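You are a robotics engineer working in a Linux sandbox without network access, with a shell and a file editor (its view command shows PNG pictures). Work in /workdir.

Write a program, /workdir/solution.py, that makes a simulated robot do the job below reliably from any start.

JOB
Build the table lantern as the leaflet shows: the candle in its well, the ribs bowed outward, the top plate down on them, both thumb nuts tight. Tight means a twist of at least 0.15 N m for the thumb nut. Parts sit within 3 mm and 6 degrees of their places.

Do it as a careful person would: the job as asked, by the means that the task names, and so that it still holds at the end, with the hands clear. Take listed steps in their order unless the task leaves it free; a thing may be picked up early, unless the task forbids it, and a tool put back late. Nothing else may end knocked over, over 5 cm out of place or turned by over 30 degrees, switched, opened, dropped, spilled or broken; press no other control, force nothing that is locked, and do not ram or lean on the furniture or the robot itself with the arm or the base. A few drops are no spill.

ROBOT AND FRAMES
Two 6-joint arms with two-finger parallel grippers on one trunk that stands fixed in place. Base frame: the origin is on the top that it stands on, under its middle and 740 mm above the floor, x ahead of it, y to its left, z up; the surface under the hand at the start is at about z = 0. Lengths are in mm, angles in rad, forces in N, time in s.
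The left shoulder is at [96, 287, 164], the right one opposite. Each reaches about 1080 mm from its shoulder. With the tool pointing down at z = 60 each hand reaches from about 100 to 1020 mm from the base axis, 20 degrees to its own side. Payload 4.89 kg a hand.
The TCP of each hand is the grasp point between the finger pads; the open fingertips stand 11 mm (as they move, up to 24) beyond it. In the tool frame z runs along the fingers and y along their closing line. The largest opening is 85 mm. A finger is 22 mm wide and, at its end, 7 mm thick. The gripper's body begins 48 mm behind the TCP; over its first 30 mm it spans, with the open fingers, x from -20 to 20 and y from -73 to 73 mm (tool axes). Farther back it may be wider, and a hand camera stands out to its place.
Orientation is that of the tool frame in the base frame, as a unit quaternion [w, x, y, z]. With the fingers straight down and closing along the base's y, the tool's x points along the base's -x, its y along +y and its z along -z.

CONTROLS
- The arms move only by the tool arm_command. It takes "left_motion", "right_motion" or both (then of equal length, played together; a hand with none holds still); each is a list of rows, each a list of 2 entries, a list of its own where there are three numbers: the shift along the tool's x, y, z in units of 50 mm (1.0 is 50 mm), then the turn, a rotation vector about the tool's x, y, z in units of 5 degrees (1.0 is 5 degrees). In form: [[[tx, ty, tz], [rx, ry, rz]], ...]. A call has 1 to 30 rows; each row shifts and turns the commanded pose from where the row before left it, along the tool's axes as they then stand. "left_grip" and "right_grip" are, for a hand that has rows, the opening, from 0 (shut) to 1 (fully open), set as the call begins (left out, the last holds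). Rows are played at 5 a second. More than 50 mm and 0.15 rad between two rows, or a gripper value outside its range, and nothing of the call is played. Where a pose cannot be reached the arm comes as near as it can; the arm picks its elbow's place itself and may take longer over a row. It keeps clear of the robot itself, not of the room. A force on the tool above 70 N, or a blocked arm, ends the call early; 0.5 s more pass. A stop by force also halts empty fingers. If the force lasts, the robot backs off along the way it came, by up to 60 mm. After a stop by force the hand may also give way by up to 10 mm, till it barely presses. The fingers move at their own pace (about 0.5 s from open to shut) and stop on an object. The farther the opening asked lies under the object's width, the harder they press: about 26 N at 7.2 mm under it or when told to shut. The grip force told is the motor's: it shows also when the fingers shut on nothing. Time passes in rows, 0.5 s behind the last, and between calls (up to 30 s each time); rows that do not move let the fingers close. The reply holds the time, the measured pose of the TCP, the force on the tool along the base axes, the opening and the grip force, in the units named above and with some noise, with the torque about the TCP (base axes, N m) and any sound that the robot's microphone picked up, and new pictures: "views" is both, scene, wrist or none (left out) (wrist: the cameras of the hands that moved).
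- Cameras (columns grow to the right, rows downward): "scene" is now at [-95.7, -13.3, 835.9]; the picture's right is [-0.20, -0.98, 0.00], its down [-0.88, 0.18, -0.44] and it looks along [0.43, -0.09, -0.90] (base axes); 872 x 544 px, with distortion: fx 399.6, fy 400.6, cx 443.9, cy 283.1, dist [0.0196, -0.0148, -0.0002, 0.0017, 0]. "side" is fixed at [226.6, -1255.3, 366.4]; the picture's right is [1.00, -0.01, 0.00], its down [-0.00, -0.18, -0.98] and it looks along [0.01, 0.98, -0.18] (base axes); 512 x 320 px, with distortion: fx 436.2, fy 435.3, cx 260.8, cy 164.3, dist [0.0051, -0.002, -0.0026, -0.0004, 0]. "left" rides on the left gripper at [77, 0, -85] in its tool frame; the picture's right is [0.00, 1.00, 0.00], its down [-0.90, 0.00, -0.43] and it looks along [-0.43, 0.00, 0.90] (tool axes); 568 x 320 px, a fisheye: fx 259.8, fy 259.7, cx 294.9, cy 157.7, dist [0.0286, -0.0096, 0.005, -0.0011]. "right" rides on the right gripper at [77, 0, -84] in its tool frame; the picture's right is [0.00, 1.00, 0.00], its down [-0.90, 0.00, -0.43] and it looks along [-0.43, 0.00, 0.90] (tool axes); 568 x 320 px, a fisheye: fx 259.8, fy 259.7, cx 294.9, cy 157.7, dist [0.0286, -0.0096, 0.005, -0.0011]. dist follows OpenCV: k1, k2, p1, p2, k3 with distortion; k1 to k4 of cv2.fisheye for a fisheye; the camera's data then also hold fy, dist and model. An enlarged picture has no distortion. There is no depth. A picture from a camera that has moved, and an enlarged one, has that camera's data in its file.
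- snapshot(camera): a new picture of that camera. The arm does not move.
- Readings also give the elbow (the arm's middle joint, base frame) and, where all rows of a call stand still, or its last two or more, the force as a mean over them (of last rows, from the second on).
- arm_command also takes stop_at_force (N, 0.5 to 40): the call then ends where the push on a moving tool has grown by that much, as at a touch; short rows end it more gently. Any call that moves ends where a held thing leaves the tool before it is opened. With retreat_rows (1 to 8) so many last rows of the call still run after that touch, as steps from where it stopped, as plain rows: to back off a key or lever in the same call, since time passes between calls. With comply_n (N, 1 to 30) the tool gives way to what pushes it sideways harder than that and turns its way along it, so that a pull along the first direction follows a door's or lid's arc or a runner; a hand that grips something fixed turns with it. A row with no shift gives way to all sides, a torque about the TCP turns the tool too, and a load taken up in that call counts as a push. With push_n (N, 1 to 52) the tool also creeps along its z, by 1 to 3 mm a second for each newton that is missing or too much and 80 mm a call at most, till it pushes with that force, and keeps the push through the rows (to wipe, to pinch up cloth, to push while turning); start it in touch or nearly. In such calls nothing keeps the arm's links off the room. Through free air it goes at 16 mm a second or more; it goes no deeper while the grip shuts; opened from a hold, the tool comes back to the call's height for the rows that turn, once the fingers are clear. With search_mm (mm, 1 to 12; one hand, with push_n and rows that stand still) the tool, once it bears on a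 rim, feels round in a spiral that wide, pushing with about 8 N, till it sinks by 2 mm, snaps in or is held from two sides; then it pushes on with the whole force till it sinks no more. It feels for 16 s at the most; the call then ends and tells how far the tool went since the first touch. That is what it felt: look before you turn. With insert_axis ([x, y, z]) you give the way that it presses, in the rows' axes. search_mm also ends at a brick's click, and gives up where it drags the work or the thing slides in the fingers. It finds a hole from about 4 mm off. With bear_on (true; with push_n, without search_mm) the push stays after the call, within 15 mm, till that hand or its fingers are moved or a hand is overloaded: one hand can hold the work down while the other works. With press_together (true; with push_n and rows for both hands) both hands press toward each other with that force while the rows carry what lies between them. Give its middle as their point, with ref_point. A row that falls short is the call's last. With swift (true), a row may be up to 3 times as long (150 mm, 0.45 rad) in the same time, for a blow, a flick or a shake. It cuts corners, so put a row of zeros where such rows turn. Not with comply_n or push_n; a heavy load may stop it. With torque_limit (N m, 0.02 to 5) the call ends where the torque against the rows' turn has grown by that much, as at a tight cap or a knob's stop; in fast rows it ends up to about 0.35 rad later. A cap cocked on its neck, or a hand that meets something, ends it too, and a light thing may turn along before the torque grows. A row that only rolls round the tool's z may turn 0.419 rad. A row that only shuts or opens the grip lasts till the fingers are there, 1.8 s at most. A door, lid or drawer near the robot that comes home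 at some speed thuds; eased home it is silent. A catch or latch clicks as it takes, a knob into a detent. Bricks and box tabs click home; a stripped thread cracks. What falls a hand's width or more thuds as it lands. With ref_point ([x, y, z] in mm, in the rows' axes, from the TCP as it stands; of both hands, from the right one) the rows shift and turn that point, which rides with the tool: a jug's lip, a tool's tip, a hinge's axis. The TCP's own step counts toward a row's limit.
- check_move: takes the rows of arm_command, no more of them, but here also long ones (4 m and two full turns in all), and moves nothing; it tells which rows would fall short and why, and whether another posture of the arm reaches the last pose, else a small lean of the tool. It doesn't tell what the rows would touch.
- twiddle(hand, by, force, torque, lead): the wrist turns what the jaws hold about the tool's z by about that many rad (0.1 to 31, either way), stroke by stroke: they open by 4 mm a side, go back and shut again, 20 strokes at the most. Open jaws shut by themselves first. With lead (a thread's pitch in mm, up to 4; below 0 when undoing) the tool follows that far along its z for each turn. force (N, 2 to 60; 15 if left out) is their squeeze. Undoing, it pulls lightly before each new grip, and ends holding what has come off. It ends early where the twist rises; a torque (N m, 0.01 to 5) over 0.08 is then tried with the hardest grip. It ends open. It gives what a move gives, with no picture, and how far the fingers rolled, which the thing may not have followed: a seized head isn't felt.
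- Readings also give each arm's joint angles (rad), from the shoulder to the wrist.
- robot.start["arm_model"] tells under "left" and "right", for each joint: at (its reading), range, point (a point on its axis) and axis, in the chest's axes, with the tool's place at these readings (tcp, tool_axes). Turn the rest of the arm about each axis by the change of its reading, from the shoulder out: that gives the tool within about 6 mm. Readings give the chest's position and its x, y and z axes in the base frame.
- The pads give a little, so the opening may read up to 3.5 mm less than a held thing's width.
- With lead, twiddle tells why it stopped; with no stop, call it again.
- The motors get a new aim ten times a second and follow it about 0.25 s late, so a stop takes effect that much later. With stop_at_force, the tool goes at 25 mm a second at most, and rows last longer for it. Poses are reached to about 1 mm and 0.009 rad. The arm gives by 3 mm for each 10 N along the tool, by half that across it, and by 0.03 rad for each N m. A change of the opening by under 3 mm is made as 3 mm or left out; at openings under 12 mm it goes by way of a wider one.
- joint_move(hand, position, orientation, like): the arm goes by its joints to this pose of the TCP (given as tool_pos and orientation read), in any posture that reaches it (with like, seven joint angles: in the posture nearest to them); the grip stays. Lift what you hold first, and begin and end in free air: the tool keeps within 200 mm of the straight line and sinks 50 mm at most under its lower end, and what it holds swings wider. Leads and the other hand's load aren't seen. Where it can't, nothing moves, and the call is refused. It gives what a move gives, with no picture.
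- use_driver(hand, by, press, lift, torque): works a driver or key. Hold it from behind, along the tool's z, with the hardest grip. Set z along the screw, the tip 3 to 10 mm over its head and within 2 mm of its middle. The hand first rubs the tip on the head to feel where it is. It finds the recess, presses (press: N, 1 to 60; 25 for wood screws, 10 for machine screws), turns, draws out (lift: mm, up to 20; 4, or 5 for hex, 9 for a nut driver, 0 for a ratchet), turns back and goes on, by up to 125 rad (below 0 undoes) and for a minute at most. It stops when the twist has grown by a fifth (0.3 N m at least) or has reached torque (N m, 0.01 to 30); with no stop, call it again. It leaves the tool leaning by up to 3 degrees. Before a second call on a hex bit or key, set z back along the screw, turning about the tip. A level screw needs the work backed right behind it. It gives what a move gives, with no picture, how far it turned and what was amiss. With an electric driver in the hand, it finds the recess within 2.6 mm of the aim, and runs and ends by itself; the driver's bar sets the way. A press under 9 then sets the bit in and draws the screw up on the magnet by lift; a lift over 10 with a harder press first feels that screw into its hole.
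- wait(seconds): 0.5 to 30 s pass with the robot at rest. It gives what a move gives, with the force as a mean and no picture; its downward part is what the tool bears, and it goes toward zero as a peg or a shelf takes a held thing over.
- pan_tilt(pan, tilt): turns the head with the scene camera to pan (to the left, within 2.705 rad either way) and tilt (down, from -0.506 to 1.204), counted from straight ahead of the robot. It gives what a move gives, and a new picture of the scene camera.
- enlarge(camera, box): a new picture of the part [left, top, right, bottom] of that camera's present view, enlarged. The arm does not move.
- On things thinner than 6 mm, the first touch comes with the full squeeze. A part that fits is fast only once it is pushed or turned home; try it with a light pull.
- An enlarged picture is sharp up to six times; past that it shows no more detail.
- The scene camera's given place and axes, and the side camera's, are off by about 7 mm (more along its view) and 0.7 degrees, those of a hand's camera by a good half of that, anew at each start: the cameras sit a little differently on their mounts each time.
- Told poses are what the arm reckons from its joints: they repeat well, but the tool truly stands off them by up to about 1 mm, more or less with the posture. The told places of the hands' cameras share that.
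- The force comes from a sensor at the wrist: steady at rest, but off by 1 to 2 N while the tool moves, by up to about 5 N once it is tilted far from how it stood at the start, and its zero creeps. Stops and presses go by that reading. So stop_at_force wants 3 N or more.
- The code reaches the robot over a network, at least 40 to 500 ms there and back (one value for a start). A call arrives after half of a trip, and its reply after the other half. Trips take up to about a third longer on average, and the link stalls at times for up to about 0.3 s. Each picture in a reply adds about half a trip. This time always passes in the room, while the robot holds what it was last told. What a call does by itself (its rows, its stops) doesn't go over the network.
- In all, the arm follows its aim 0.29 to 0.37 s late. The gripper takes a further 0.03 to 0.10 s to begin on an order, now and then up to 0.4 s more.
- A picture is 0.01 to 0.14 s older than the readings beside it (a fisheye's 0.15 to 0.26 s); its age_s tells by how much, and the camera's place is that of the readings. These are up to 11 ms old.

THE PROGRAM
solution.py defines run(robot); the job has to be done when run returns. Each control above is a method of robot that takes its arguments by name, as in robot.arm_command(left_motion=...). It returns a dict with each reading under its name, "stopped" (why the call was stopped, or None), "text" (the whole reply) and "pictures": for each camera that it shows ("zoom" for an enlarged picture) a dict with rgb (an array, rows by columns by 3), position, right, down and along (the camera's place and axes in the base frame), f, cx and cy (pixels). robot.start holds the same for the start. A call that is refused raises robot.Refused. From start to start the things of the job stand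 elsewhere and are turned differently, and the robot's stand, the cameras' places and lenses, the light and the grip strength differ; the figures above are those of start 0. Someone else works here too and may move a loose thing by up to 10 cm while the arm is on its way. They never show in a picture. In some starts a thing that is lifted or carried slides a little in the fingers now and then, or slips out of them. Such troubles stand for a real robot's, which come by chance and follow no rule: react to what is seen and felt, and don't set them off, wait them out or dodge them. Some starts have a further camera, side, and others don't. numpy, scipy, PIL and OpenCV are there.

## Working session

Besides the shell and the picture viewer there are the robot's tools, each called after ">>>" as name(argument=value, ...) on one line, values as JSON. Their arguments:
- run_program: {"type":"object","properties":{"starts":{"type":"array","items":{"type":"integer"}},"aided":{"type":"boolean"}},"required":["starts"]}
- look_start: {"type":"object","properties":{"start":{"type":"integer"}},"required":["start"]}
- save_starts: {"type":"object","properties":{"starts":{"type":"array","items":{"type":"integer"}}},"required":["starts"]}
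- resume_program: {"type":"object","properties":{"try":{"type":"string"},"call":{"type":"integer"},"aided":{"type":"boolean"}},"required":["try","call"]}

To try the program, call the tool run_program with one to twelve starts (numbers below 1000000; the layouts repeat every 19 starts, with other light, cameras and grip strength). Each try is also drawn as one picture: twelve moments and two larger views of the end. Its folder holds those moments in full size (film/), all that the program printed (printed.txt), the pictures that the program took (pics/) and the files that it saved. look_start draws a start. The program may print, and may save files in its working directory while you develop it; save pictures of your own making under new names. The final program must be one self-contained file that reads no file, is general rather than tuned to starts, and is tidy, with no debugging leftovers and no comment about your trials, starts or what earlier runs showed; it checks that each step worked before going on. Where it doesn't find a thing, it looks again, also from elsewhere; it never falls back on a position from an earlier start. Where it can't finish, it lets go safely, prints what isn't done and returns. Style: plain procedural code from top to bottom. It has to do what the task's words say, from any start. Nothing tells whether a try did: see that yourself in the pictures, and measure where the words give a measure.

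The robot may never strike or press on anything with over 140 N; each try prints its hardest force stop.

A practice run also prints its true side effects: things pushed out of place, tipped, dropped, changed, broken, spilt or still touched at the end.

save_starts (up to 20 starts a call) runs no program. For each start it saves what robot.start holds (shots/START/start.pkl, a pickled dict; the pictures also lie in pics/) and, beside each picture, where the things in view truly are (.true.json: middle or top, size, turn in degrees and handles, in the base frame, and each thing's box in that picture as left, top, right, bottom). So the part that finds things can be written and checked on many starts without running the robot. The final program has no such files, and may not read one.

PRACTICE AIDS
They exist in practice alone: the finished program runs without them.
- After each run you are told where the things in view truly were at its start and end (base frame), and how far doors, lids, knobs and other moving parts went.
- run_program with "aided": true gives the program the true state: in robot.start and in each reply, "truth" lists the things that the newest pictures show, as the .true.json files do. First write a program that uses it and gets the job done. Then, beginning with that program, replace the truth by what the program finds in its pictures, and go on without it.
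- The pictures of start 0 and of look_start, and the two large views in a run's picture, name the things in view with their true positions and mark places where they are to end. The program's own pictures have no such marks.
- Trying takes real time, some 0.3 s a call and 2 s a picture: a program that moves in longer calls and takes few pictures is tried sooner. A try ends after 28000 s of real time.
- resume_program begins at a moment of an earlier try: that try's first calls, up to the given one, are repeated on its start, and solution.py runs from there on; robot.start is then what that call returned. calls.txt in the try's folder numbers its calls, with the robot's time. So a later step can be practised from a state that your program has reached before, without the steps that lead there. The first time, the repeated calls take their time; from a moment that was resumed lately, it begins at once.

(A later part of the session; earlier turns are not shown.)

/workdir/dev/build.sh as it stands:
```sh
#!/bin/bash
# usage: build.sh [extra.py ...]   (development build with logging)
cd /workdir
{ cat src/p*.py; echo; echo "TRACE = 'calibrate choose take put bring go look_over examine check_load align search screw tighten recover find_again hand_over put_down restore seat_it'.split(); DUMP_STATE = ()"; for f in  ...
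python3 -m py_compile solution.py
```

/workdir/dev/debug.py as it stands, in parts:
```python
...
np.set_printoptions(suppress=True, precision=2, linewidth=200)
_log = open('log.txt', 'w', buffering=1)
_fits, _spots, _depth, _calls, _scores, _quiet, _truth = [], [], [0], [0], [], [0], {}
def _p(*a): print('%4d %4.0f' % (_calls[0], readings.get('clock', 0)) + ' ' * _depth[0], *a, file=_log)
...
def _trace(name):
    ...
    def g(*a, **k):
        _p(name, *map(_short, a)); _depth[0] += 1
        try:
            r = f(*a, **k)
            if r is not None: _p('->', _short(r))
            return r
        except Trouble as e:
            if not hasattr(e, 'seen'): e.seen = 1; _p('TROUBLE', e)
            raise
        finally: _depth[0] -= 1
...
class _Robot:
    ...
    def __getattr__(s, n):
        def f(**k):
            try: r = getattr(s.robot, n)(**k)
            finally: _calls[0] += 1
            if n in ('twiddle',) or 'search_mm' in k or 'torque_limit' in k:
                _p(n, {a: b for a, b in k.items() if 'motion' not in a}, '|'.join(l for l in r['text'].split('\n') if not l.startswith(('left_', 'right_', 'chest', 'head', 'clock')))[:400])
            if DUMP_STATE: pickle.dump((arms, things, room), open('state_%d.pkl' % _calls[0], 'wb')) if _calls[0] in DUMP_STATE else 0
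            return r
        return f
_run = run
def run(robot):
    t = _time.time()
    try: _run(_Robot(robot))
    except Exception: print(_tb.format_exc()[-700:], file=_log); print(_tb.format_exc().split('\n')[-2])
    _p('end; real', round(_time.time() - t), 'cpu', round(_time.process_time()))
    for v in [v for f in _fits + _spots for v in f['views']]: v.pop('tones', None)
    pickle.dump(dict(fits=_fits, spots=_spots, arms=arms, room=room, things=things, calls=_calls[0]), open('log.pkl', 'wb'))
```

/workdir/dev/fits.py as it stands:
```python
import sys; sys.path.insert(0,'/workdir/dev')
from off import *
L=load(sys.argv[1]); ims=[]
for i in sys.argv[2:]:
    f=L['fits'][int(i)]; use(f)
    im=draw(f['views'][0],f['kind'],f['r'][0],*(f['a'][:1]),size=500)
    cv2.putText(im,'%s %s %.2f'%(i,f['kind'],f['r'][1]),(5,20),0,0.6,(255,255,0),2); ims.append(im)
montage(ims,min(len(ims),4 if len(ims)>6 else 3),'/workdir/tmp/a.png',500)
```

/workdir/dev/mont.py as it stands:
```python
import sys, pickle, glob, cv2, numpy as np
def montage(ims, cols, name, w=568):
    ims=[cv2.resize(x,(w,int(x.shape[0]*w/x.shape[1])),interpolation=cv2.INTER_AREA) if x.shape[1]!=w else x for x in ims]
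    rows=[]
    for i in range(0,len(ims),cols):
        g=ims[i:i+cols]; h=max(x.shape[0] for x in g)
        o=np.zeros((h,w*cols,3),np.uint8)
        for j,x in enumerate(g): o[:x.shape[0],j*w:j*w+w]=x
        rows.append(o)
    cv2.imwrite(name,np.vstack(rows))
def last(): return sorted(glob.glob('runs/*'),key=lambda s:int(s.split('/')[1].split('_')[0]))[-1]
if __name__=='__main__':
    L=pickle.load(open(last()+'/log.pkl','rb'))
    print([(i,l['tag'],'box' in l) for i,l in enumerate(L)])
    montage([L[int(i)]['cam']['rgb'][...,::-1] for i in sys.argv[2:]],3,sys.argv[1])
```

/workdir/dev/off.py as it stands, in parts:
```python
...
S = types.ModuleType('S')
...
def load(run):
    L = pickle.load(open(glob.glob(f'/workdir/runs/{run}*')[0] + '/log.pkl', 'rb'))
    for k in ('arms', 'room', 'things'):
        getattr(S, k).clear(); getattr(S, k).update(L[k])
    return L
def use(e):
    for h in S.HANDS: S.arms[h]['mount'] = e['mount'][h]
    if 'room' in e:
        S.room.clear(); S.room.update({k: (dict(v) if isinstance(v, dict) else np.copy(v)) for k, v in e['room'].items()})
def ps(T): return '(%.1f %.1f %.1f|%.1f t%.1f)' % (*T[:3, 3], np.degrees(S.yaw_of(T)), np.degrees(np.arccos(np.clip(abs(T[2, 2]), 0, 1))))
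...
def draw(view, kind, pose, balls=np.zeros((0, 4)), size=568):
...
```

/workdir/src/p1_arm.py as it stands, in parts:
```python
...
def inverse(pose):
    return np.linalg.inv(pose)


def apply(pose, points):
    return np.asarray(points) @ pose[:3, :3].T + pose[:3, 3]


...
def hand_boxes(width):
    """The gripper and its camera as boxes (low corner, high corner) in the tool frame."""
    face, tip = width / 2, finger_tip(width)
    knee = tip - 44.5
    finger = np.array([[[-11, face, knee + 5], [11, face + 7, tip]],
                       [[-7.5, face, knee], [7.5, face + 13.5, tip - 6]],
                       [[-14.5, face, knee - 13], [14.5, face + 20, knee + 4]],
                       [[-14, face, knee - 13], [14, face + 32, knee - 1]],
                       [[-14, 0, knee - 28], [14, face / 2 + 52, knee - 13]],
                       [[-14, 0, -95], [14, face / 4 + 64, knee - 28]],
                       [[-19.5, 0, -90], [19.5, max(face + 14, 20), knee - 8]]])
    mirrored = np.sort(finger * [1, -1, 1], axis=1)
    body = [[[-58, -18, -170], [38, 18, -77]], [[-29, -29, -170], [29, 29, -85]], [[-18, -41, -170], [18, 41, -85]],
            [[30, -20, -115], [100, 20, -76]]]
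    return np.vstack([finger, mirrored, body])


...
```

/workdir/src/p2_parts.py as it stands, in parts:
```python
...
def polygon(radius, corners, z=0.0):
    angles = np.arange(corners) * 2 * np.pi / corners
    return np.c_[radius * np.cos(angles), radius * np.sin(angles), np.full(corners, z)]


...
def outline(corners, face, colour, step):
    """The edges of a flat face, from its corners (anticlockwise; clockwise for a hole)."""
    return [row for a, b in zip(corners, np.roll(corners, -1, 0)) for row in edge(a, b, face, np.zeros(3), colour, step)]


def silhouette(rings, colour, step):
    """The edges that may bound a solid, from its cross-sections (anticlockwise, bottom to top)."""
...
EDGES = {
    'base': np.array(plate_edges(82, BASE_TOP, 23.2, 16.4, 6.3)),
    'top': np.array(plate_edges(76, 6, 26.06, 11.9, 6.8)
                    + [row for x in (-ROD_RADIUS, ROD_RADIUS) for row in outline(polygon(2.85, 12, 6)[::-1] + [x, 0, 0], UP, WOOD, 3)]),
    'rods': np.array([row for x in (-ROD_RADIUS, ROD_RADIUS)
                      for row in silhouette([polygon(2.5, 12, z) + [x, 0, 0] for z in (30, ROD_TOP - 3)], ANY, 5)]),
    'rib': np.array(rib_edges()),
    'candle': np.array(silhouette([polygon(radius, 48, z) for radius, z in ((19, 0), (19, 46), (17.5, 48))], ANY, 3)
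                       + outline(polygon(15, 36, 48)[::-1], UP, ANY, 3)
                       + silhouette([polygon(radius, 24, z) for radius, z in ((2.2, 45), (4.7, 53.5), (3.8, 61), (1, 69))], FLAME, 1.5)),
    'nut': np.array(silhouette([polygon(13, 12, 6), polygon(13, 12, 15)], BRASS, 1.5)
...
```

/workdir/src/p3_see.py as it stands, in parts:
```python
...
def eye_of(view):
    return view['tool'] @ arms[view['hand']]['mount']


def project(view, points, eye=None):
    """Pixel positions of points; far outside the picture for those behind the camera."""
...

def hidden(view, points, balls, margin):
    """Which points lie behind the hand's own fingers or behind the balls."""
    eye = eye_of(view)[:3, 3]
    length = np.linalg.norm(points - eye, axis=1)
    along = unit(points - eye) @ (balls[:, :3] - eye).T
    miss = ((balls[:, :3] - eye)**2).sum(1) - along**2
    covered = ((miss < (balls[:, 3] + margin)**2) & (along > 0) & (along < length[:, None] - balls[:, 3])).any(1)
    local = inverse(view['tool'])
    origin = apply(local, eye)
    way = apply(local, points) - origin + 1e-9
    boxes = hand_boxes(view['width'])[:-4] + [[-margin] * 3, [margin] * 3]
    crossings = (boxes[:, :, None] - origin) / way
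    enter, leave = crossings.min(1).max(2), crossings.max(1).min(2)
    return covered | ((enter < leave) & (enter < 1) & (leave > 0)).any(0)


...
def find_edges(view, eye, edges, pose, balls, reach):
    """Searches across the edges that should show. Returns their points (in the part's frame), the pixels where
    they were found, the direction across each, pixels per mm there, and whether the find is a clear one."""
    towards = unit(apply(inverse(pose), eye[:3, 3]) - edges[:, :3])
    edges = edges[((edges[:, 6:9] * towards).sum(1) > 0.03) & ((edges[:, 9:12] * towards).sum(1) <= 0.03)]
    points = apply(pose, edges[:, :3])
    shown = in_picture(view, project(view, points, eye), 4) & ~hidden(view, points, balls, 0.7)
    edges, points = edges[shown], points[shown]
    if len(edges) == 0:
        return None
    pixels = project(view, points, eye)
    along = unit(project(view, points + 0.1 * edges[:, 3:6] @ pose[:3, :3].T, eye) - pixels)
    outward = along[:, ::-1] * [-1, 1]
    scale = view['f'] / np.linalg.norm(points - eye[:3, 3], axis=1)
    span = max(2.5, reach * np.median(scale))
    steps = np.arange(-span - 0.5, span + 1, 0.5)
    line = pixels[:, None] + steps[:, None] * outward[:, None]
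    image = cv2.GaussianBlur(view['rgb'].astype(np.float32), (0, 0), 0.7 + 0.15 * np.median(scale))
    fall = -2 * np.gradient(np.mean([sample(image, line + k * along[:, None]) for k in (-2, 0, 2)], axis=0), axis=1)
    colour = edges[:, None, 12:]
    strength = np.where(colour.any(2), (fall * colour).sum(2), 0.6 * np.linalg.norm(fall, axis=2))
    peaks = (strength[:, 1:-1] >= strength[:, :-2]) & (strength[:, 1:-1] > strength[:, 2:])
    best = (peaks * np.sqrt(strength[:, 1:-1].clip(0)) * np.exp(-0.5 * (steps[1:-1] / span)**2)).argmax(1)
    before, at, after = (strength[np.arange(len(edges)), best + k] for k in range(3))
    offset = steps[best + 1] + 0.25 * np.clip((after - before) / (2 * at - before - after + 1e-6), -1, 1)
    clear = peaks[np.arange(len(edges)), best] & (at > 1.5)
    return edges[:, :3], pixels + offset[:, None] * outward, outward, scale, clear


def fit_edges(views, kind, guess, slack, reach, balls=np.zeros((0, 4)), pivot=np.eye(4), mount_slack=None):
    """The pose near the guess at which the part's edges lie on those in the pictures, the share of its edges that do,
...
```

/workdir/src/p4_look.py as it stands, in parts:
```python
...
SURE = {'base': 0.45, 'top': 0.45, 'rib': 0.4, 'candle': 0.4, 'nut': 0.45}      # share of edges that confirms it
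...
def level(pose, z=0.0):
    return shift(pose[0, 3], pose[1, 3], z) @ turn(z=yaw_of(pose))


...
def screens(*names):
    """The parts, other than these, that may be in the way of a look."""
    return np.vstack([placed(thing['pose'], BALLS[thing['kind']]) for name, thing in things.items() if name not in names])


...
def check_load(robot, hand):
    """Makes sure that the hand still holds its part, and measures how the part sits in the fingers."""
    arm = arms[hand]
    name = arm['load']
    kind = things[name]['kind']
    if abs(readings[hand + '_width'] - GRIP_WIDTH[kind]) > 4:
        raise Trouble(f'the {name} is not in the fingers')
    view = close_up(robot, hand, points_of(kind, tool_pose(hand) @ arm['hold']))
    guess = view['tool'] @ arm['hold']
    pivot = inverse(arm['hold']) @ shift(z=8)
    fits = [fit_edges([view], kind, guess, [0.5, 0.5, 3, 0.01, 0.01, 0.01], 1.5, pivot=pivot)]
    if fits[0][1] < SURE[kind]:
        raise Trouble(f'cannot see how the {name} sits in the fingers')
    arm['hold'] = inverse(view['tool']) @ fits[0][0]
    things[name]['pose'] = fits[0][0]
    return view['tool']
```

View /workdir/tmp/a.png

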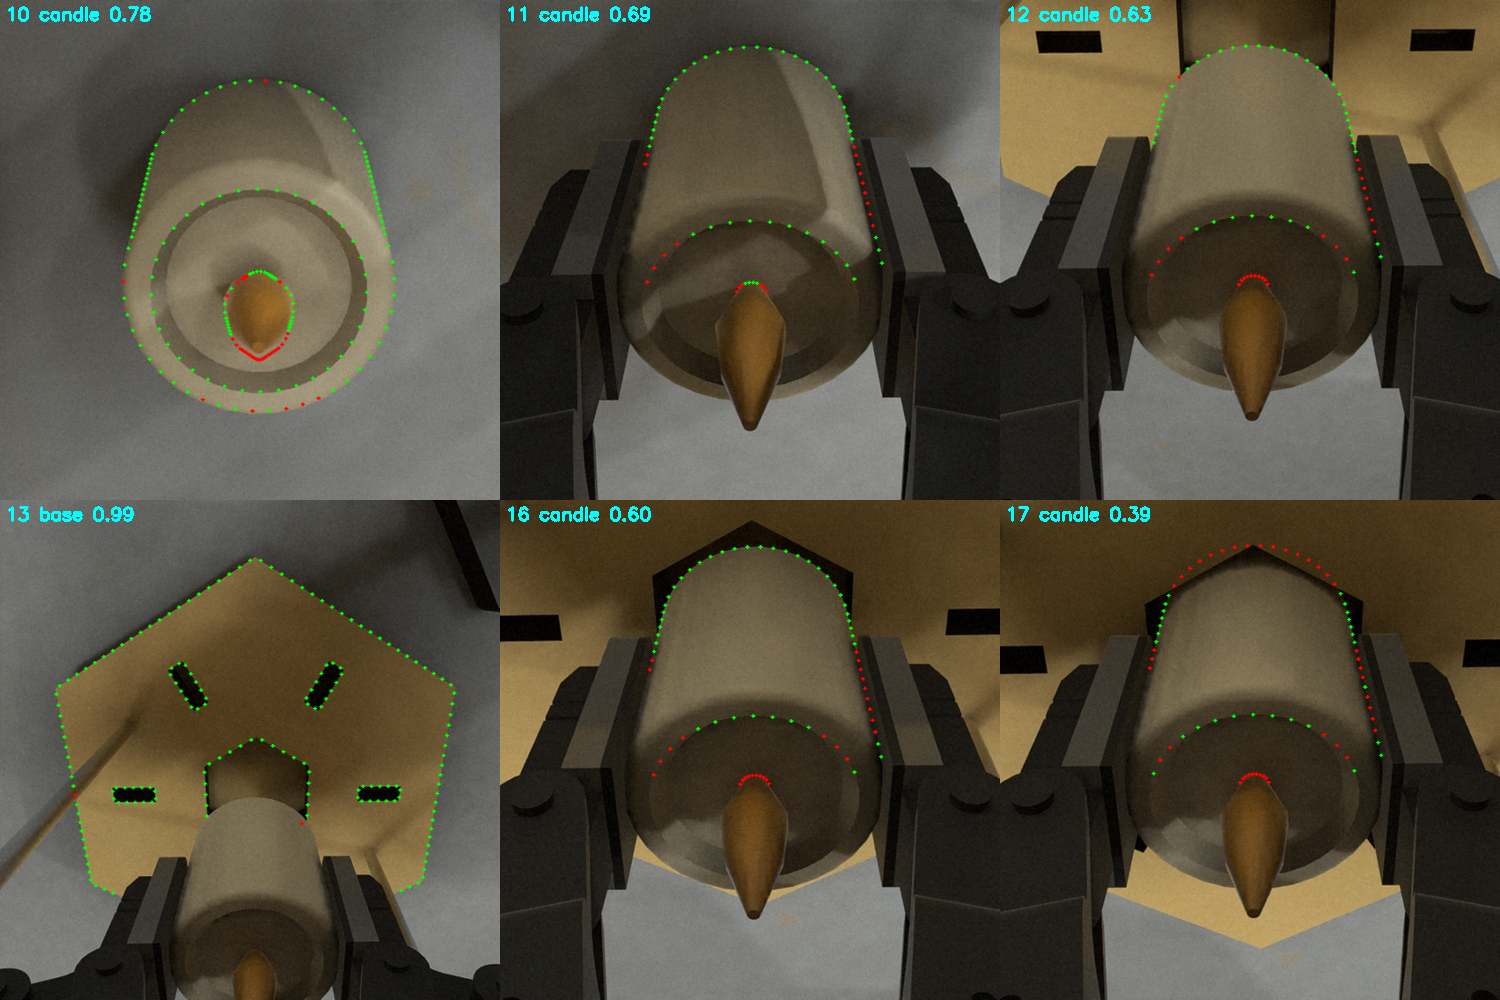

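```bash
cd /workdir; python3 - <<'EOF'
p='src/p1_arm.py'; s=open(p).read()
s=s.replace('''    """The gripper and its camera as boxes (low corner, high corner) in the tool frame."""''','''    """The fingers (8), knuckles (6), body and camera (4) as boxes (low corner, high corner) in the tool frame."""''')
s=s.replace("return np.vstack([finger, mirrored, body])","return np.vstack([finger[:4], mirrored[:4], finger[4:], mirrored[4:], body])")
open(p,'w').write(s)
p='src/p3_see.py'; s=open(p).read()
s=s.replace('''def hidden(view, points, balls, margin):
    """Which points lie behind the hand's own fingers or behind the balls."""''','''def hidden(view, points, balls, margin, own_boxes=14):
    """Which points lie behind the balls, or behind the first so many of the hand's own boxes."""''')
s=s.replace("hand_boxes(view['width'])[:-4]","hand_boxes(view['width'])[:own_boxes]")
s=s.replace("~hidden(view, points, balls, 0.7)","~hidden(view, points, balls, 0.7, own_boxes=8)")
open(p,'w').write(s)
EOF
cat > tmp/a.py <<'EOF'
import sys; sys.path.insert(0,'dev')
from off import *
from scipy.optimize import minimize
L=load('015'); F=L['fits']; use(F[10])
V=[F[10]['views'][0],F[11]['views'][0]]
P=S.level(F[10]['r'][0])
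def model(p):
    body=S.silhouette([S.polygon(r,48,z) for r,z in ((19,0),(19,p[0]),(p[1],p[2]))],S.ANY,3)+S.outline(S.polygon(p[3],36,p[2])[::-1],S.UP,S.ANY,3)
    fl=S.silhouette([S.polygon(r,24,z) for r,z in ((p[4],p[5]),(p[6],p[7]),(p[8],p[9]),(p[10],p[11]))],S.FLAME,1.5)
    return np.array(body+fl)
ims=[]
for p in ([46,17.5,48,15,2.2,45,4.7,53.5,3.8,61,1,69],[46,17.5,48,15,1.5,47,4.6,54,3.3,61,0.9,68]):
    S.EDGES['candle']=model(p)
    for v in V+[F[16]['views'][0]]:
        g=P if v is not F[16]['views'][0] else v['tool']@S.inverse(V[1]['tool'])@P
        q,sh,_=S.fit_edges([v],'candle',g,[1,1,0.01,0.002,0.002,0],1.5); print(sh,ps(q),ps(g))
        ims.append(draw(v,'candle',q,size=600))
montage(ims,3,'tmp/a.png',600)
EOF
python3 tmp/a.py
```

```text
0.7556818181818182 (392.8 296.1 0.0|0.0 t0.0) (392.9 296.1 0.0|0.0 t0.0)
0.2994011976047904 (393.2 296.5 0.0|0.0 t0.0) (392.9 296.1 0.0|0.0 t0.0)
0.3067484662576687 (241.1 19.6 18.8|41.8 t0.6) (241.2 19.3 18.8|41.8 t0.6)
0.85625 (392.8 296.1 0.0|0.0 t0.0) (392.9 296.1 0.0|0.0 t0.0)
0.425 (393.1 296.5 0.0|0.0 t0.0) (392.9 296.1 0.0|0.0 t0.0)
0.4782608695652174 (241.2 19.6 18.8|41.8 t0.6) (241.2 19.3 18.8|41.8 t0.6)
```

View /workdir/tmp/a.png

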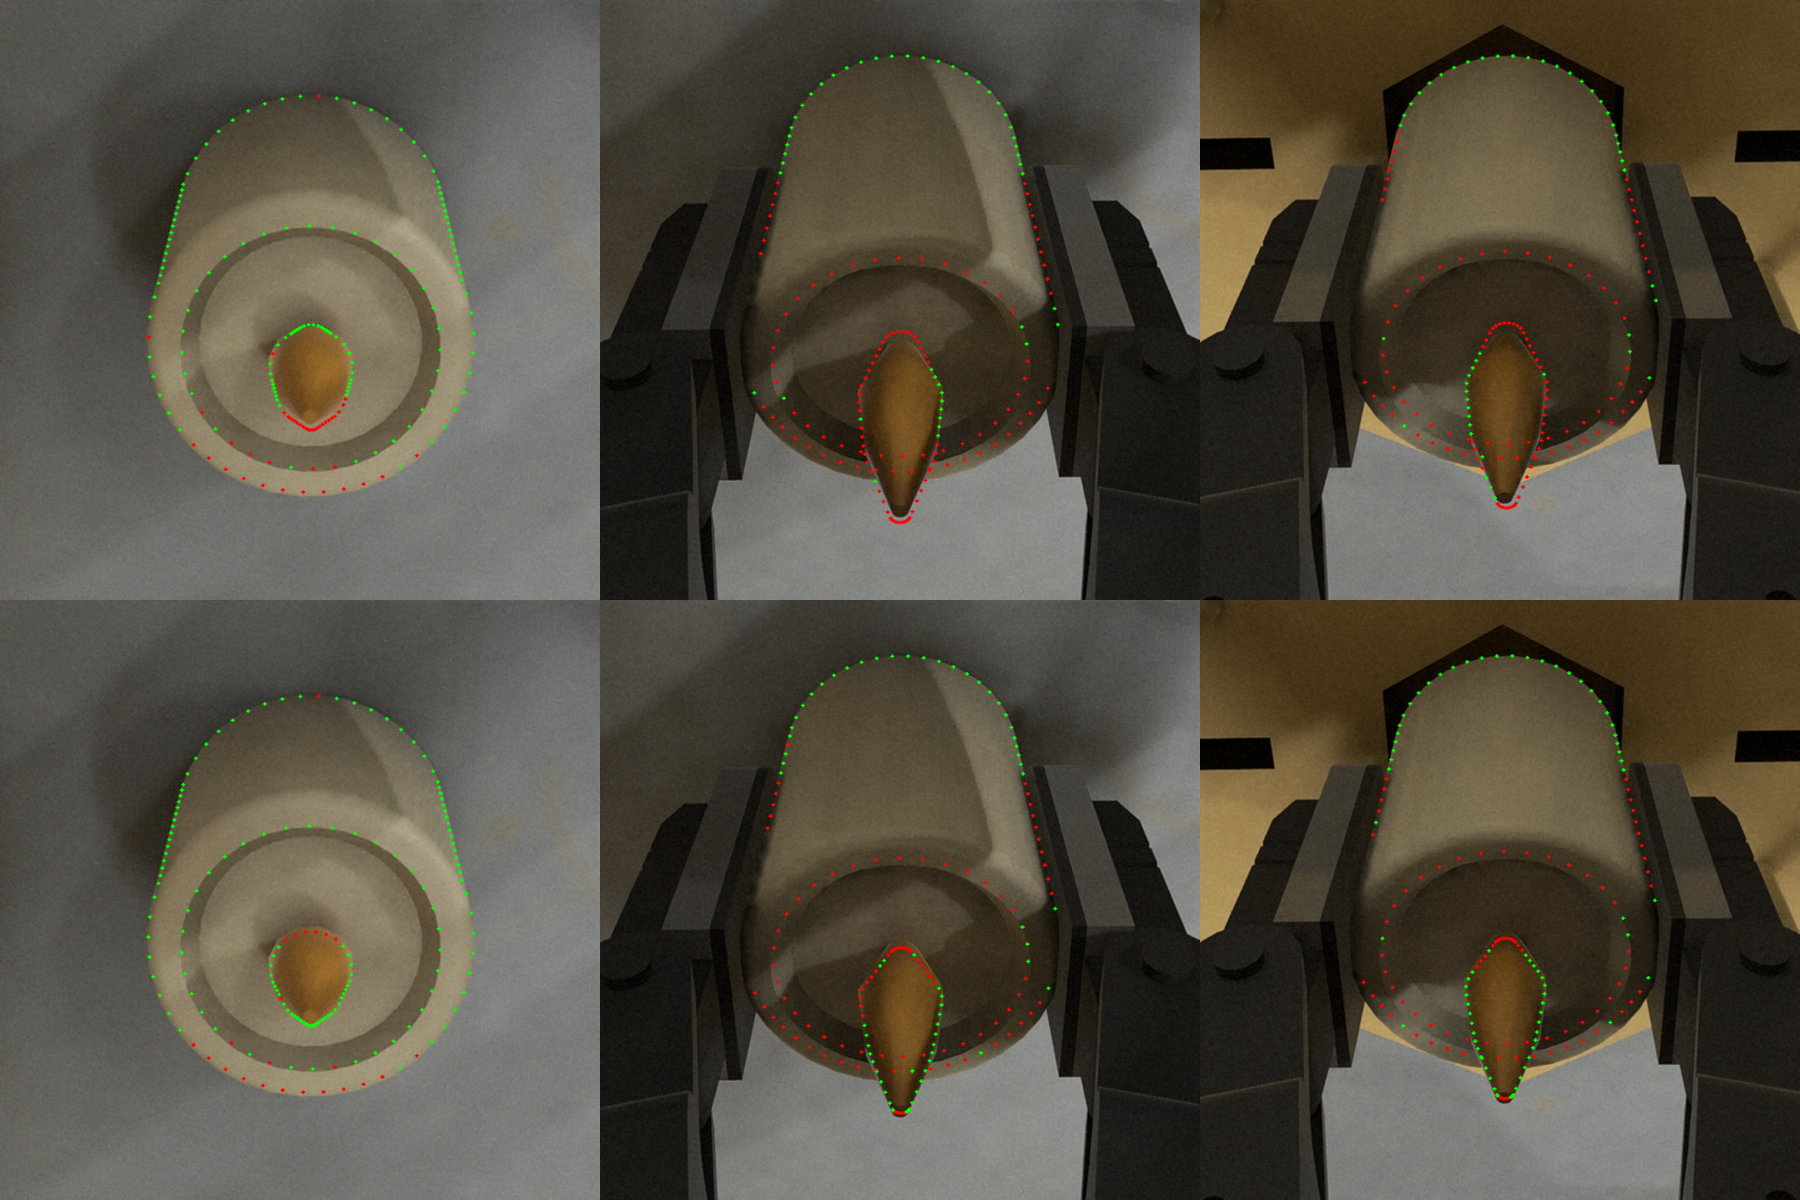

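```bash
cd /workdir; cat > tmp/a.py <<'EOF'
import sys; sys.path.insert(0,'dev')
from off import *
L=load('015'); F=L['fits']; use(F[10])
V=[F[k]['views'][0] for k in (10,11,12,16)]
P=S.level(F[10]['r'][0])
G=[P,P]+[v['tool']@S.inverse(V[1]['tool'])@P for v in V[2:]]
def model(p):
    body=S.silhouette([S.polygon(r,48,z) for r,z in ((p[12],0),(p[12],p[0]),(p[1],p[2]))],S.ANY,3)+S.outline(S.polygon(p[3],36,p[2])[::-1],S.UP,S.ANY,3)
    fl=S.silhouette([S.polygon(r,24,z) for r,z in ((p[4],p[5]),(p[6],p[7]),(p[8],p[9]),(p[10],p[11]))],S.FLAME,1.5)
    return np.array(body+fl)
def cost(p,G):
    E=model(p); c=[]
    for v,g in zip(V,G):
        f=S.find_edges(v,S.eye_of(v),E,g,np.zeros((0,4)),0.9)
        m=((S.project(v,S.apply(g,f[0]))-f[1])*f[2]).sum(1)/f[3]
        c.append((f[4]/(1+(m/0.3)**2)).mean())
    return -np.mean(c)
p=np.array([47,17.5,49.3,15,1.8,46,4.6,54,3.3,61,0.9,68.5,19.])
for it in range(3):
    S.EDGES['candle']=model(p)
    G=[S.fit_edges([v],'candle',g,[1,1,0.3,0.002,0.002,0],1.5)[0] for v,g in zip(V,G)]
    for k in range(len(p)):
        ds=np.array([-1,-.5,0,.5,1])*(0.8 if k in (0,2,5,7,9,11) else 0.3)/(1+it*0.5)
        cs=[cost(p+d*np.eye(len(p))[k],G) for d in ds]; p[k]+=ds[np.argmin(cs)]
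    print(p,min(cs),[ps(g) for g in G])
S.EDGES['candle']=model(p)
montage([draw(v,'candle',g,size=450) for v,g in zip(V,G)],4,'tmp/a.png',450)
EOF
python3 tmp/a.py
```

```text
[47.8  17.8  49.3  15.    1.65 46.    4.75 53.6   3.3  61.    0.75 68.5  19.  ] -0.7320754262506279 ['(392.9 296.0 -0.0|0.0 t0.0)', '(393.1 296.5 0.1|0.0 t0.0)', '(241.2 20.3 61.7|42.3 t0.6)', '(241.2 19.7 18.9|41.8 t0.6)']
[47.8  17.8  49.3  15.    1.65 46.    4.65 53.33  3.3  61.    0.75 68.5  19.  ] -0.7477312146163438 ['(392.9 295.9 -0.1|0.0 t0.0)', '(393.1 296.4 0.2|0.0 t0.0)', '(241.2 20.2 61.8|42.3 t0.6)', '(241.2 19.7 19.0|41.8 t0.6)']
[47.8  17.8  49.3  15.    1.58 45.8   4.65 53.33  3.38 60.6   0.75 68.5  19.  ] -0.7507795317798049 ['(392.9 296.0 -0.1|0.0 t0.0)', '(393.1 296.4 0.2|0.0 t0.0)', '(241.3 20.2 61.9|42.3 t0.6)', '(241.3 19.6 19.1|41.8 t0.6)']
```

View /workdir/tmp/a.png

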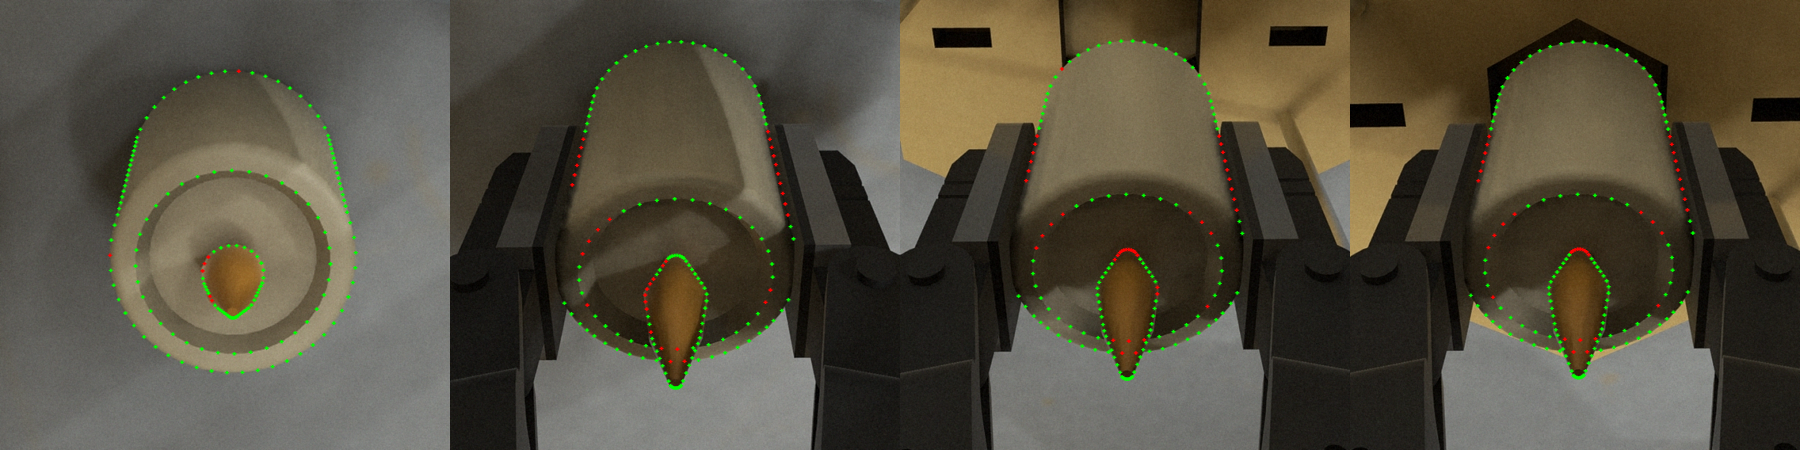

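```bash
cd /workdir; python3 - <<'EOF'
p='src/p2_parts.py'; s=open(p).read()
s=s.replace("((19, 0), (19, 46), (17.5, 48))","((19, 0), (19, 47.8), (17.8, 49.3))").replace("polygon(15, 36, 48)","polygon(15, 36, 49.3)")
s=s.replace("((2.2, 45), (4.7, 53.5), (3.8, 61), (1, 69))","((1.6, 45.8), (4.65, 53.3), (3.4, 60.6), (0.75, 68.5))")
open(p,'w').write(s)
p='src/p4_look.py'; s=open(p).read()
s=s.replace("[0.5, 0.5, 3, 0.01, 0.01, 0.01], 1.5, pivot=pivot)]","[0.5, 0.5, 1, 0.01, 0.01, 0.01], 1.5, screens(name), pivot)]")
s=s.replace("    if fits[0][1] < SURE[kind]:","    if fits[0][1] < 0.2:")
open(p,'w').write(s)
p='dev/debug.py'; s=open(p).read()
s=s.replace("            if DUMP_STATE: pickle.dump((arms, things, room), open('state_%d.pkl' % _calls[0], 'wb')) if _calls[0] in DUMP_STATE else 0\n","")
s=s.replace("        _p(name, *map(_short, a)); _depth[0] += 1\n","        if name in DUMP_STATE: _states[_calls[0]] = copy.deepcopy((arms, things, room, readings))\n        _p(name, *map(_short, a)); _depth[0] += 1\n")
s=s.replace("_log = open(","_states = {}\n_log = open(")
s=s.replace("print(_tb.format_exc()[-700:], file=_log)","print('\\n'.join(l[:150] for l in _tb.format_exc().split('\\n') if '^^' not in l and '~~' not in l and ', in g' not in l and 'f(*a' not in l)[-500:], file=_log)")
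s=s.replace("calls=_calls[0])","calls=_calls[0], states=_states)")
s=s.replace("_run = run\n","_run = run\n_calls[0] = globals().get('FIRST_CALL', 0)\n")
open(p,'w').write(s)
p='dev/build.sh'; s=open(p).read()
s=s.replace("DUMP_STATE = ()","DUMP_STATE = ('choose',)")
open(p,'w').write(s)
EOF
dev/build.sh
```

```text
(no output)
```

>>> run_program(starts=[0], aided=true)

```text
start 0: the program ran to its end; ended at 314 s after 186 calls; force stops 0; side effects: ln rib4 is still touched; picture: runs/016_start0/film.png
truly, at the start (base frame, mm): lantern base middle [242.0, 20.0, 78.0], turned -153.0 degrees; electric candle middle [393.0, 296.0, 35.0], turned 33.0 degrees; lantern rib middle [270.0, 226.0, 75.0], turned 90.0 degrees; lantern rib middle [315.0, 226.0, 75.0], turned 90.0 degrees; lantern rib middle [360.0, 226.0, 75.0], turned 90.0 degrees; lantern rib middle [270.0, -127.0, 75.0], turned -90.0 degrees; lantern rib middle [315.0, -127.0, 75.0], turned -90.0 degrees; lantern rib middle [360.0, -127.0, 75.0], turned -90.0 degrees; top plate middle [242.0, -310.0, 24.0], turned 177.0 degrees; thumb nut middle [170.0, 161.0, 8.0], turned -126.0 degrees; thumb nut middle [184.0, 228.0, 8.0], turned -90.0 degrees; leaflet middle [543.0, -7.0, 133.0], turned -87.0 degrees
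truly, at the end (base frame, mm): lantern base middle [242.0, 21.0, 78.0], turned -153.0 degrees; electric candle middle [242.0, 22.0, 41.0], turned 75.0 degrees; lantern rib middle [187.0, 24.0, 75.0], turned 177.0 degrees; lantern rib middle [271.0, 67.0, 75.0], turned 57.0 degrees; lantern rib middle [217.0, 70.0, 75.0], turned 117.0 degrees; lantern rib middle [270.0, -127.0, 75.0], turned -90.0 degrees; lantern rib middle [267.0, -28.0, 75.0], turned -63.0 degrees; lantern rib middle [360.0, -127.0, 75.0], turned -90.0 degrees; top plate middle [242.0, -310.0, 24.0], turned 177.0 degrees; thumb nut middle [170.0, 161.0, 8.0], turned -126.0 degrees; thumb nut middle [184.0, 228.0, 8.0], turned -90.0 degrees; leaflet middle [543.0, -7.0, 133.0], turned -87.0 degrees
<run_path>.Trouble: the rib 1 has not gone home
```

```bash
cd /workdir; sed -n '/choose \[candle/,$p' runs/016_start0/log.txt | grep -v "  -> \|check_load\|examine\|bring" | sed -n '18,200p' | cut -c1-170
```

```text
  61  118   fit#17 candle 0.59 (241.8 19.5 6.8|41.7 t0.1) [ 0.04 -0.16  0.08] [-0.11 -0.05  0.01]
  65  124   fit#18 base 0.99 (241.9 18.6 0.3|26.9 t0.1) [-0.23 -0.3   0.17] [-0.    0.01  0.01]
  66  124  fit#19 candle 0.91 (242.1 19.1 7.1|42.0 t0.2) [0.48 0.2  0.79] [-0.15 -0.09  0.11]
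  66  124 choose [rib 1 rib 2 rib 3 rib 4 rib 5 rib 6] [(41.6 24.0 18.0|30.0 t0.0) (0.0 48.0 18.0|90.0 t0.0) (-41.6 24.0 18.0|150.0 t0.0)]
  66  124 take  right rib 2 (20.0 0.0 105.0|180.0 t0.0)
  67  127  go  right (360.2 240.5 198.0|-90.8 t0.0) [(360.2 240.5 123.0|-90.8 t0.0)]
  69  130   fit#20 rib 0.48 (359.7 219.5 18.1|89.4 t0.0) [-0.98  0.2   0.06] [0.03 0.04 0.16]
  70  132  align  right (359.9 239.5 173.1|-90.6 t0.0)
  73  138  play right {'stop_at_force': 10} (359.3 239.7 123.7|-90.8 t0.2) short [-0.81  0.26  0.62] F [0.5, 0.5, -0.4] w 16.5 
  75  140   fit#21 rib 0.85 (359.2 219.5 18.1|89.3 t0.2) [-0.09 -0.31  0.05] [-0.33  0.13 -0.02]
  77  145 put  right (0.0 48.0 18.0|90.0 t0.0)
  77  145   go  right (211.5 79.5 180.6|-63.3 t0.4) [(211.5 79.5 135.6|-63.3 t0.4)]
  79  148    fit#22 rib 0.95 (218.6 62.5 75.2|116.5 t0.2) [ 0.01  0.19 -0.17] [ 0.07  0.06 -0.12]
  80  148    fit#23 base 0.97 (241.9 18.8 0.2|26.9 t0.1) [ 0.11  0.1  -0.19] [-0.01  0.01 -0.  ]
  82  152    fit#24 rib 0.95 (219.6 61.7 39.7|116.5 t0.2) [ 0.07  0.03 -0.17] [ 0.01  0.01 -0.05]
  83  152    fit#25 base 0.96 (241.8 18.8 0.1|26.9 t0.1) [-0.15  0.08 -0.06] [-0.01 -0.    0.01]
  85  154    fit#26 rib 0.95 (219.9 62.1 31.7|116.9 t0.2) [ 0.01  0.02 -0.11] [ 0.01  0.03 -0.04]
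  85  154   align  right (211.4 79.5 137.8|-63.1 t0.3) (211.7 79.8 138.0|-63.1 t0.5) [ 20.19  -0.07 106.15]
  91  165  play right {'stop_at_force': 6} (211.8 79.3 131.8|-62.9 t0.5) short [-0.06  0.19  0.38] F [0.1, -0.5, -0.5] w 6.0 
  92  168  play right {'stop_at_force': 6} (211.9 79.4 124.0|-62.9 t0.5) short [0.04 0.29 1.08] F [-0.1, -0.2, 3.1] w 6.0 
  93  168   fit#27 rib 0.95 (220.2 61.4 17.7|116.9 t0.2) [-0.    0.04 -0.03] [ 0.02  0.01 -0.04]
  97  174   fit#28 base 0.96 (241.7 18.5 0.2|26.9 t0.1) [-0.2  -0.19  0.16] [-0.01  0.   -0.01]
  98  174  fit#29 rib 0.71 (219.9 61.2 18.3|116.9 t0.2) [-0.09  0.08  0.08] [-0.06  0.14  0.02]
  98  174 choose [rib 1 rib 3 rib 4 rib 5 rib 6] [(41.6 24.0 18.0|30.0 t0.0) (-41.6 24.0 18.0|150.0 t0.0)]
  98  174 take  right rib 3 (20.0 0.0 105.0|180.0 t0.0)
  99  177  go  right (270.6 239.8 198.0|-89.3 t0.0) [(270.6 239.8 123.0|-89.3 t0.0)]
 101  179   fit#30 rib 0.48 (270.0 219.5 18.1|89.8 t0.0) [-0.29  0.87  0.06] [-0.    0.04 -0.88]
 102  181  align  right (270.0 239.5 173.1|-90.2 t0.0)
 103  184  play right {'stop_at_force': 10} (270.1 239.3 123.7|-90.2 t0.4) short [ 0.07 -0.24  0.64] F [0.6, -0.4, -0.3] w 16.8 
 105  186   fit#31 rib 0.85 (269.6 219.4 18.1|89.8 t0.1) [-0.43 -0.15  0.05] [0.08 0.27 0.11]
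 107  190 put  right (-41.6 24.0 18.0|150.0 t0.0)
 107  190   go  right (174.3 22.7 180.5|-3.2 t0.4) [(174.3 22.7 135.5|-3.2 t0.4)]
 109  196    fit#32 rib 0.95 (193.7 21.1 75.4|176.8 t0.1) [ 0.1   0.11 -0.15] [ 0.03 -0.01 -0.06]
 110  196    fit#33 base 0.94 (242.1 18.6 0.0|26.9 t0.1) [ 0.46 -0.15 -0.21] [-0.   -0.02  0.01]
 112  199    fit#34 rib 0.96 (193.8 21.2 40.4|176.7 t0.2) [-0.06  0.04 -0.07] [ 0.03  0.06 -0.07]
 113  199    fit#35 base 0.92 (242.2 18.3 0.2|26.9 t0.1) [-0.1  -0.23  0.16] [ 0.01 -0.01 -0.01]
 115  202    fit#36 rib 0.96 (193.7 21.4 32.9|176.7 t0.1) [ 0.01  0.02 -0.03] [ 0.01  0.01 -0.04]
 115  202   align  right (174.9 22.5 137.7|-3.0 t0.3) (174.5 23.1 139.0|-3.2 t0.4) [ 19.75   0.01 105.99]
 121  212  play right {'stop_at_force': 6} (175.3 22.9 131.7|-3.1 t0.4) short [-0.48 -0.36 -0.53] F [0.2, 0.1, -0.5] w 6.0 
 122  215  play right {'stop_at_force': 6} (175.5 23.1 123.9|-3.1 t0.4) short [-0.28 -0.16  0.17] F [-0.5, -0.2, 0.0] w 6.0 
 123  215   fit#37 rib 0.96 (194.6 21.3 17.8|176.7 t0.2) [ 0.07  0.07 -0.04] [ 0.04 -0.03  0.  ]
 127  221   fit#38 base 0.95 (242.3 18.3 0.4|26.8 t0.1) [ 0.05 -0.12  0.16] [ 0.   -0.01 -0.05]
 128  221  fit#39 rib 0.70 (194.4 20.9 18.5|176.7 t0.3) [-0.1   0.01  0.12] [-0.36 -0.04 -0.14]
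 128  221 choose [rib 1 rib 4 rib 5 rib 6] [(41.6 24.0 18.0|30.0 t0.0)]
 128  221 take  right rib 5 (20.0 0.0 105.0|180.0 t0.0)
 129  224  go  right (315.6 238.3 198.0|-90.1 t0.0) [(315.6 238.3 123.0|-90.1 t0.0)]
 131  227   fit#40 rib 0.55 (315.0 219.5 18.1|89.8 t0.0) [1.17 0.5  0.06] [-0.01  0.04 -0.12]
 132  229  align  right (315.1 239.5 173.1|-90.2 t0.0)
 138  240  play right {'stop_at_force': 10} (315.4 239.7 123.3|-90.1 t0.2) short [-0.01 -0.15 -0.16] F [-0.2, -0.5, -0.2] w 16.8 
 140  241   fit#41 rib 0.87 (315.1 219.4 18.1|89.7 t0.2) [-0.07  0.21  0.01] [-0.01  0.13 -0.04]
 142  246 put  right (41.6 24.0 18.0|30.0 t0.0)
 142  246   go  right (279.6 75.2 180.2|-123.0 t0.3) [(279.6 75.2 135.2|-123.0 t0.3)]
 144  248    fit#42 rib 0.95 (268.6 59.0 74.4|56.8 t0.2) [ 0.    0.16 -0.11] [ 0.08  0.06 -0.  ]
 145  248    fit#43 base 0.98 (242.3 19.0 0.3|26.8 t0.1) [ 0.35  0.61 -0.03] [-0.02  0.03 -0.  ]
 147  252    fit#44 rib 0.95 (268.6 59.1 39.3|56.8 t0.2) [ 0.03  0.02 -0.08] [ 0.01  0.02 -0.03]
 148  252    fit#45 base 0.97 (242.2 19.0 0.1|26.8 t0.1) [-0.05  0.05 -0.23] [-0.01  0.01  0.01]
 150  254    fit#46 rib 0.94 (268.5 59.2 31.4|56.8 t0.2) [-0.01  0.02 -0.03] [ 0.01  0.03 -0.01]
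 150  254   align  right (279.5 75.9 137.1|-123.0 t0.4) (279.7 75.3 137.1|-123.0 t0.6) [ 20.56   0.41 105.5 ]
 151  257  play right {'stop_at_force': 6} (279.8 75.4 131.0|-123.0 t0.5) short [ 0.29 -0.48 -0.07] F [0.2, 0.0, -0.6] w 6.0 
 152  260  play right {'stop_at_force': 6} (279.9 75.5 123.7|-123.0 t0.4) short [ 0.39 -0.38  1.13] F [-0.1, -0.6, 1.5] w 6.0 
 153  260   fit#47 rib 0.95 (268.7 59.4 18.0|56.8 t0.2) [-0.01  0.03 -0.04] [0.02 0.02 0.  ]
 157  266   fit#48 base 0.95 (242.3 19.0 0.4|26.8 t0.1) [ 0.1  -0.05  0.32] [-0.01  0.01 -0.03]
 158  266  fit#49 rib 0.69 (268.7 59.2 18.4|56.7 t0.1) [ 0.05 -0.06  0.1 ] [ 0.12 -0.03 -0.08]
 158  266 choose [rib 1 rib 4 rib 6] [(-41.6 -24.0 18.0|-150.0 t0.0) (-0.0 -48.0 18.0|-90.0 t0.0) (41.6 -24.0 18.0|-30.0 t0.0)]
 158  266 take  left rib 1 (20.0 0.0 105.0|180.0 t0.0)
 159  269  go  left (314.4 -142.1 198.0|88.6 t0.0) [(314.4 -142.1 123.0|88.6 t0.0)]
 162  278   fit#50 rib 0.55 (315.3 -120.1 18.0|-90.0 t0.1) [-2.02  0.36  0.04] [-0.08  0.03  1.37]
 163  280  align  left (315.2 -140.1 173.0|90.0 t0.0)
 166  286  play left {'stop_at_force': 10} (315.1 -139.7 123.2|90.0 t0.3) short [ 0.27 -0.6   0.24] F [0.2, 0.5, 0.6] w 17.7 
 168  288   fit#51 rib 0.87 (315.4 -120.0 18.0|-90.1 t0.2) [-0.09  0.17 -0.07] [ 0.06  0.11 -0.06]
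 170  292 put  left (-0.0 -48.0 18.0|-90.0 t0.0)
 170  292   go  left (272.5 -41.1 180.4|116.9 t0.5) [(272.5 -41.1 135.4|116.9 t0.5)]
 172  294    fit#52 rib 0.64 (264.9 -24.4 75.0|-63.0 t0.2) [ 0.19  0.07 -0.02] [ 0.08 -0.06 -0.05]
 173  294    fit#53 base 0.84 (242.6 20.1 0.1|27.0 t0.1) [ 0.73  0.89 -0.31] [0.04 0.01 0.19]
 175  298    fit#54 rib 0.67 (264.9 -23.7 40.2|-63.0 t0.3) [ 0.25 -0.16 -0.15] [-0.15 -0.11  0.  ]
 176  298    fit#55 base 0.84 (242.6 19.8 0.0|27.0 t0.1) [-0.14 -0.25 -0.08] [ 0.03  0.   -0.02]
 178  301    fit#56 rib 0.65 (265.1 -23.8 32.1|-63.1 t0.4) [ 0.3   0.01 -0.18] [-0.03 -0.11 -0.04]
 178  301   align  left (272.9 -40.1 137.2|117.1 t0.2) (273.3 -40.4 137.8|117.1 t0.5) [ 19.39   0.09 105.59]
 184  311  play left {'stop_at_force': 6} (272.5 -39.5 133.2|117.1 t0.0) short [-0.25  0.15  1.69] F [-0.3, -0.4, 3.8] w 6.0 
 185  313  play left {'stop_at_force': 6} (272.6 -39.7 133.2|117.1 t0.0) short [ 0.1 -0.2  8.5] F [0.1, -0.4, 2.2] w 6.0 stopped in row 4 (left hand): the force on the to
 186  313   fit#57 rib 0.68 (264.1 -22.6 27.2|-62.8 t0.1) [ 0.24  0.19 -0.39] [ 0.26 -0.17  0.24]
 186  313  TROUBLE the rib 1 has not gone home
Traceback (most recent call last):
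  File "solution.py", line 1255, in run
    try: _run(_Robot(robot))
  File "solution.py", line 1172, in run
    name, index = install(robot, ribs, [slot(k) for k in half])
  File "solution.py", line 1161, in install
    put(robot, hand, seats[index])
  File "solution.py", line 1148, in put
    raise Trouble(f'the {name} has not gone home')
<run_path>.Trouble: the rib 1 has not gone home

 186  313 end; real 284 cpu 19
```

```bash
cd /workdir; python3 dev/fits.py 016 40 41 42 49 51 52 56 57
```

```text
(no output)
```

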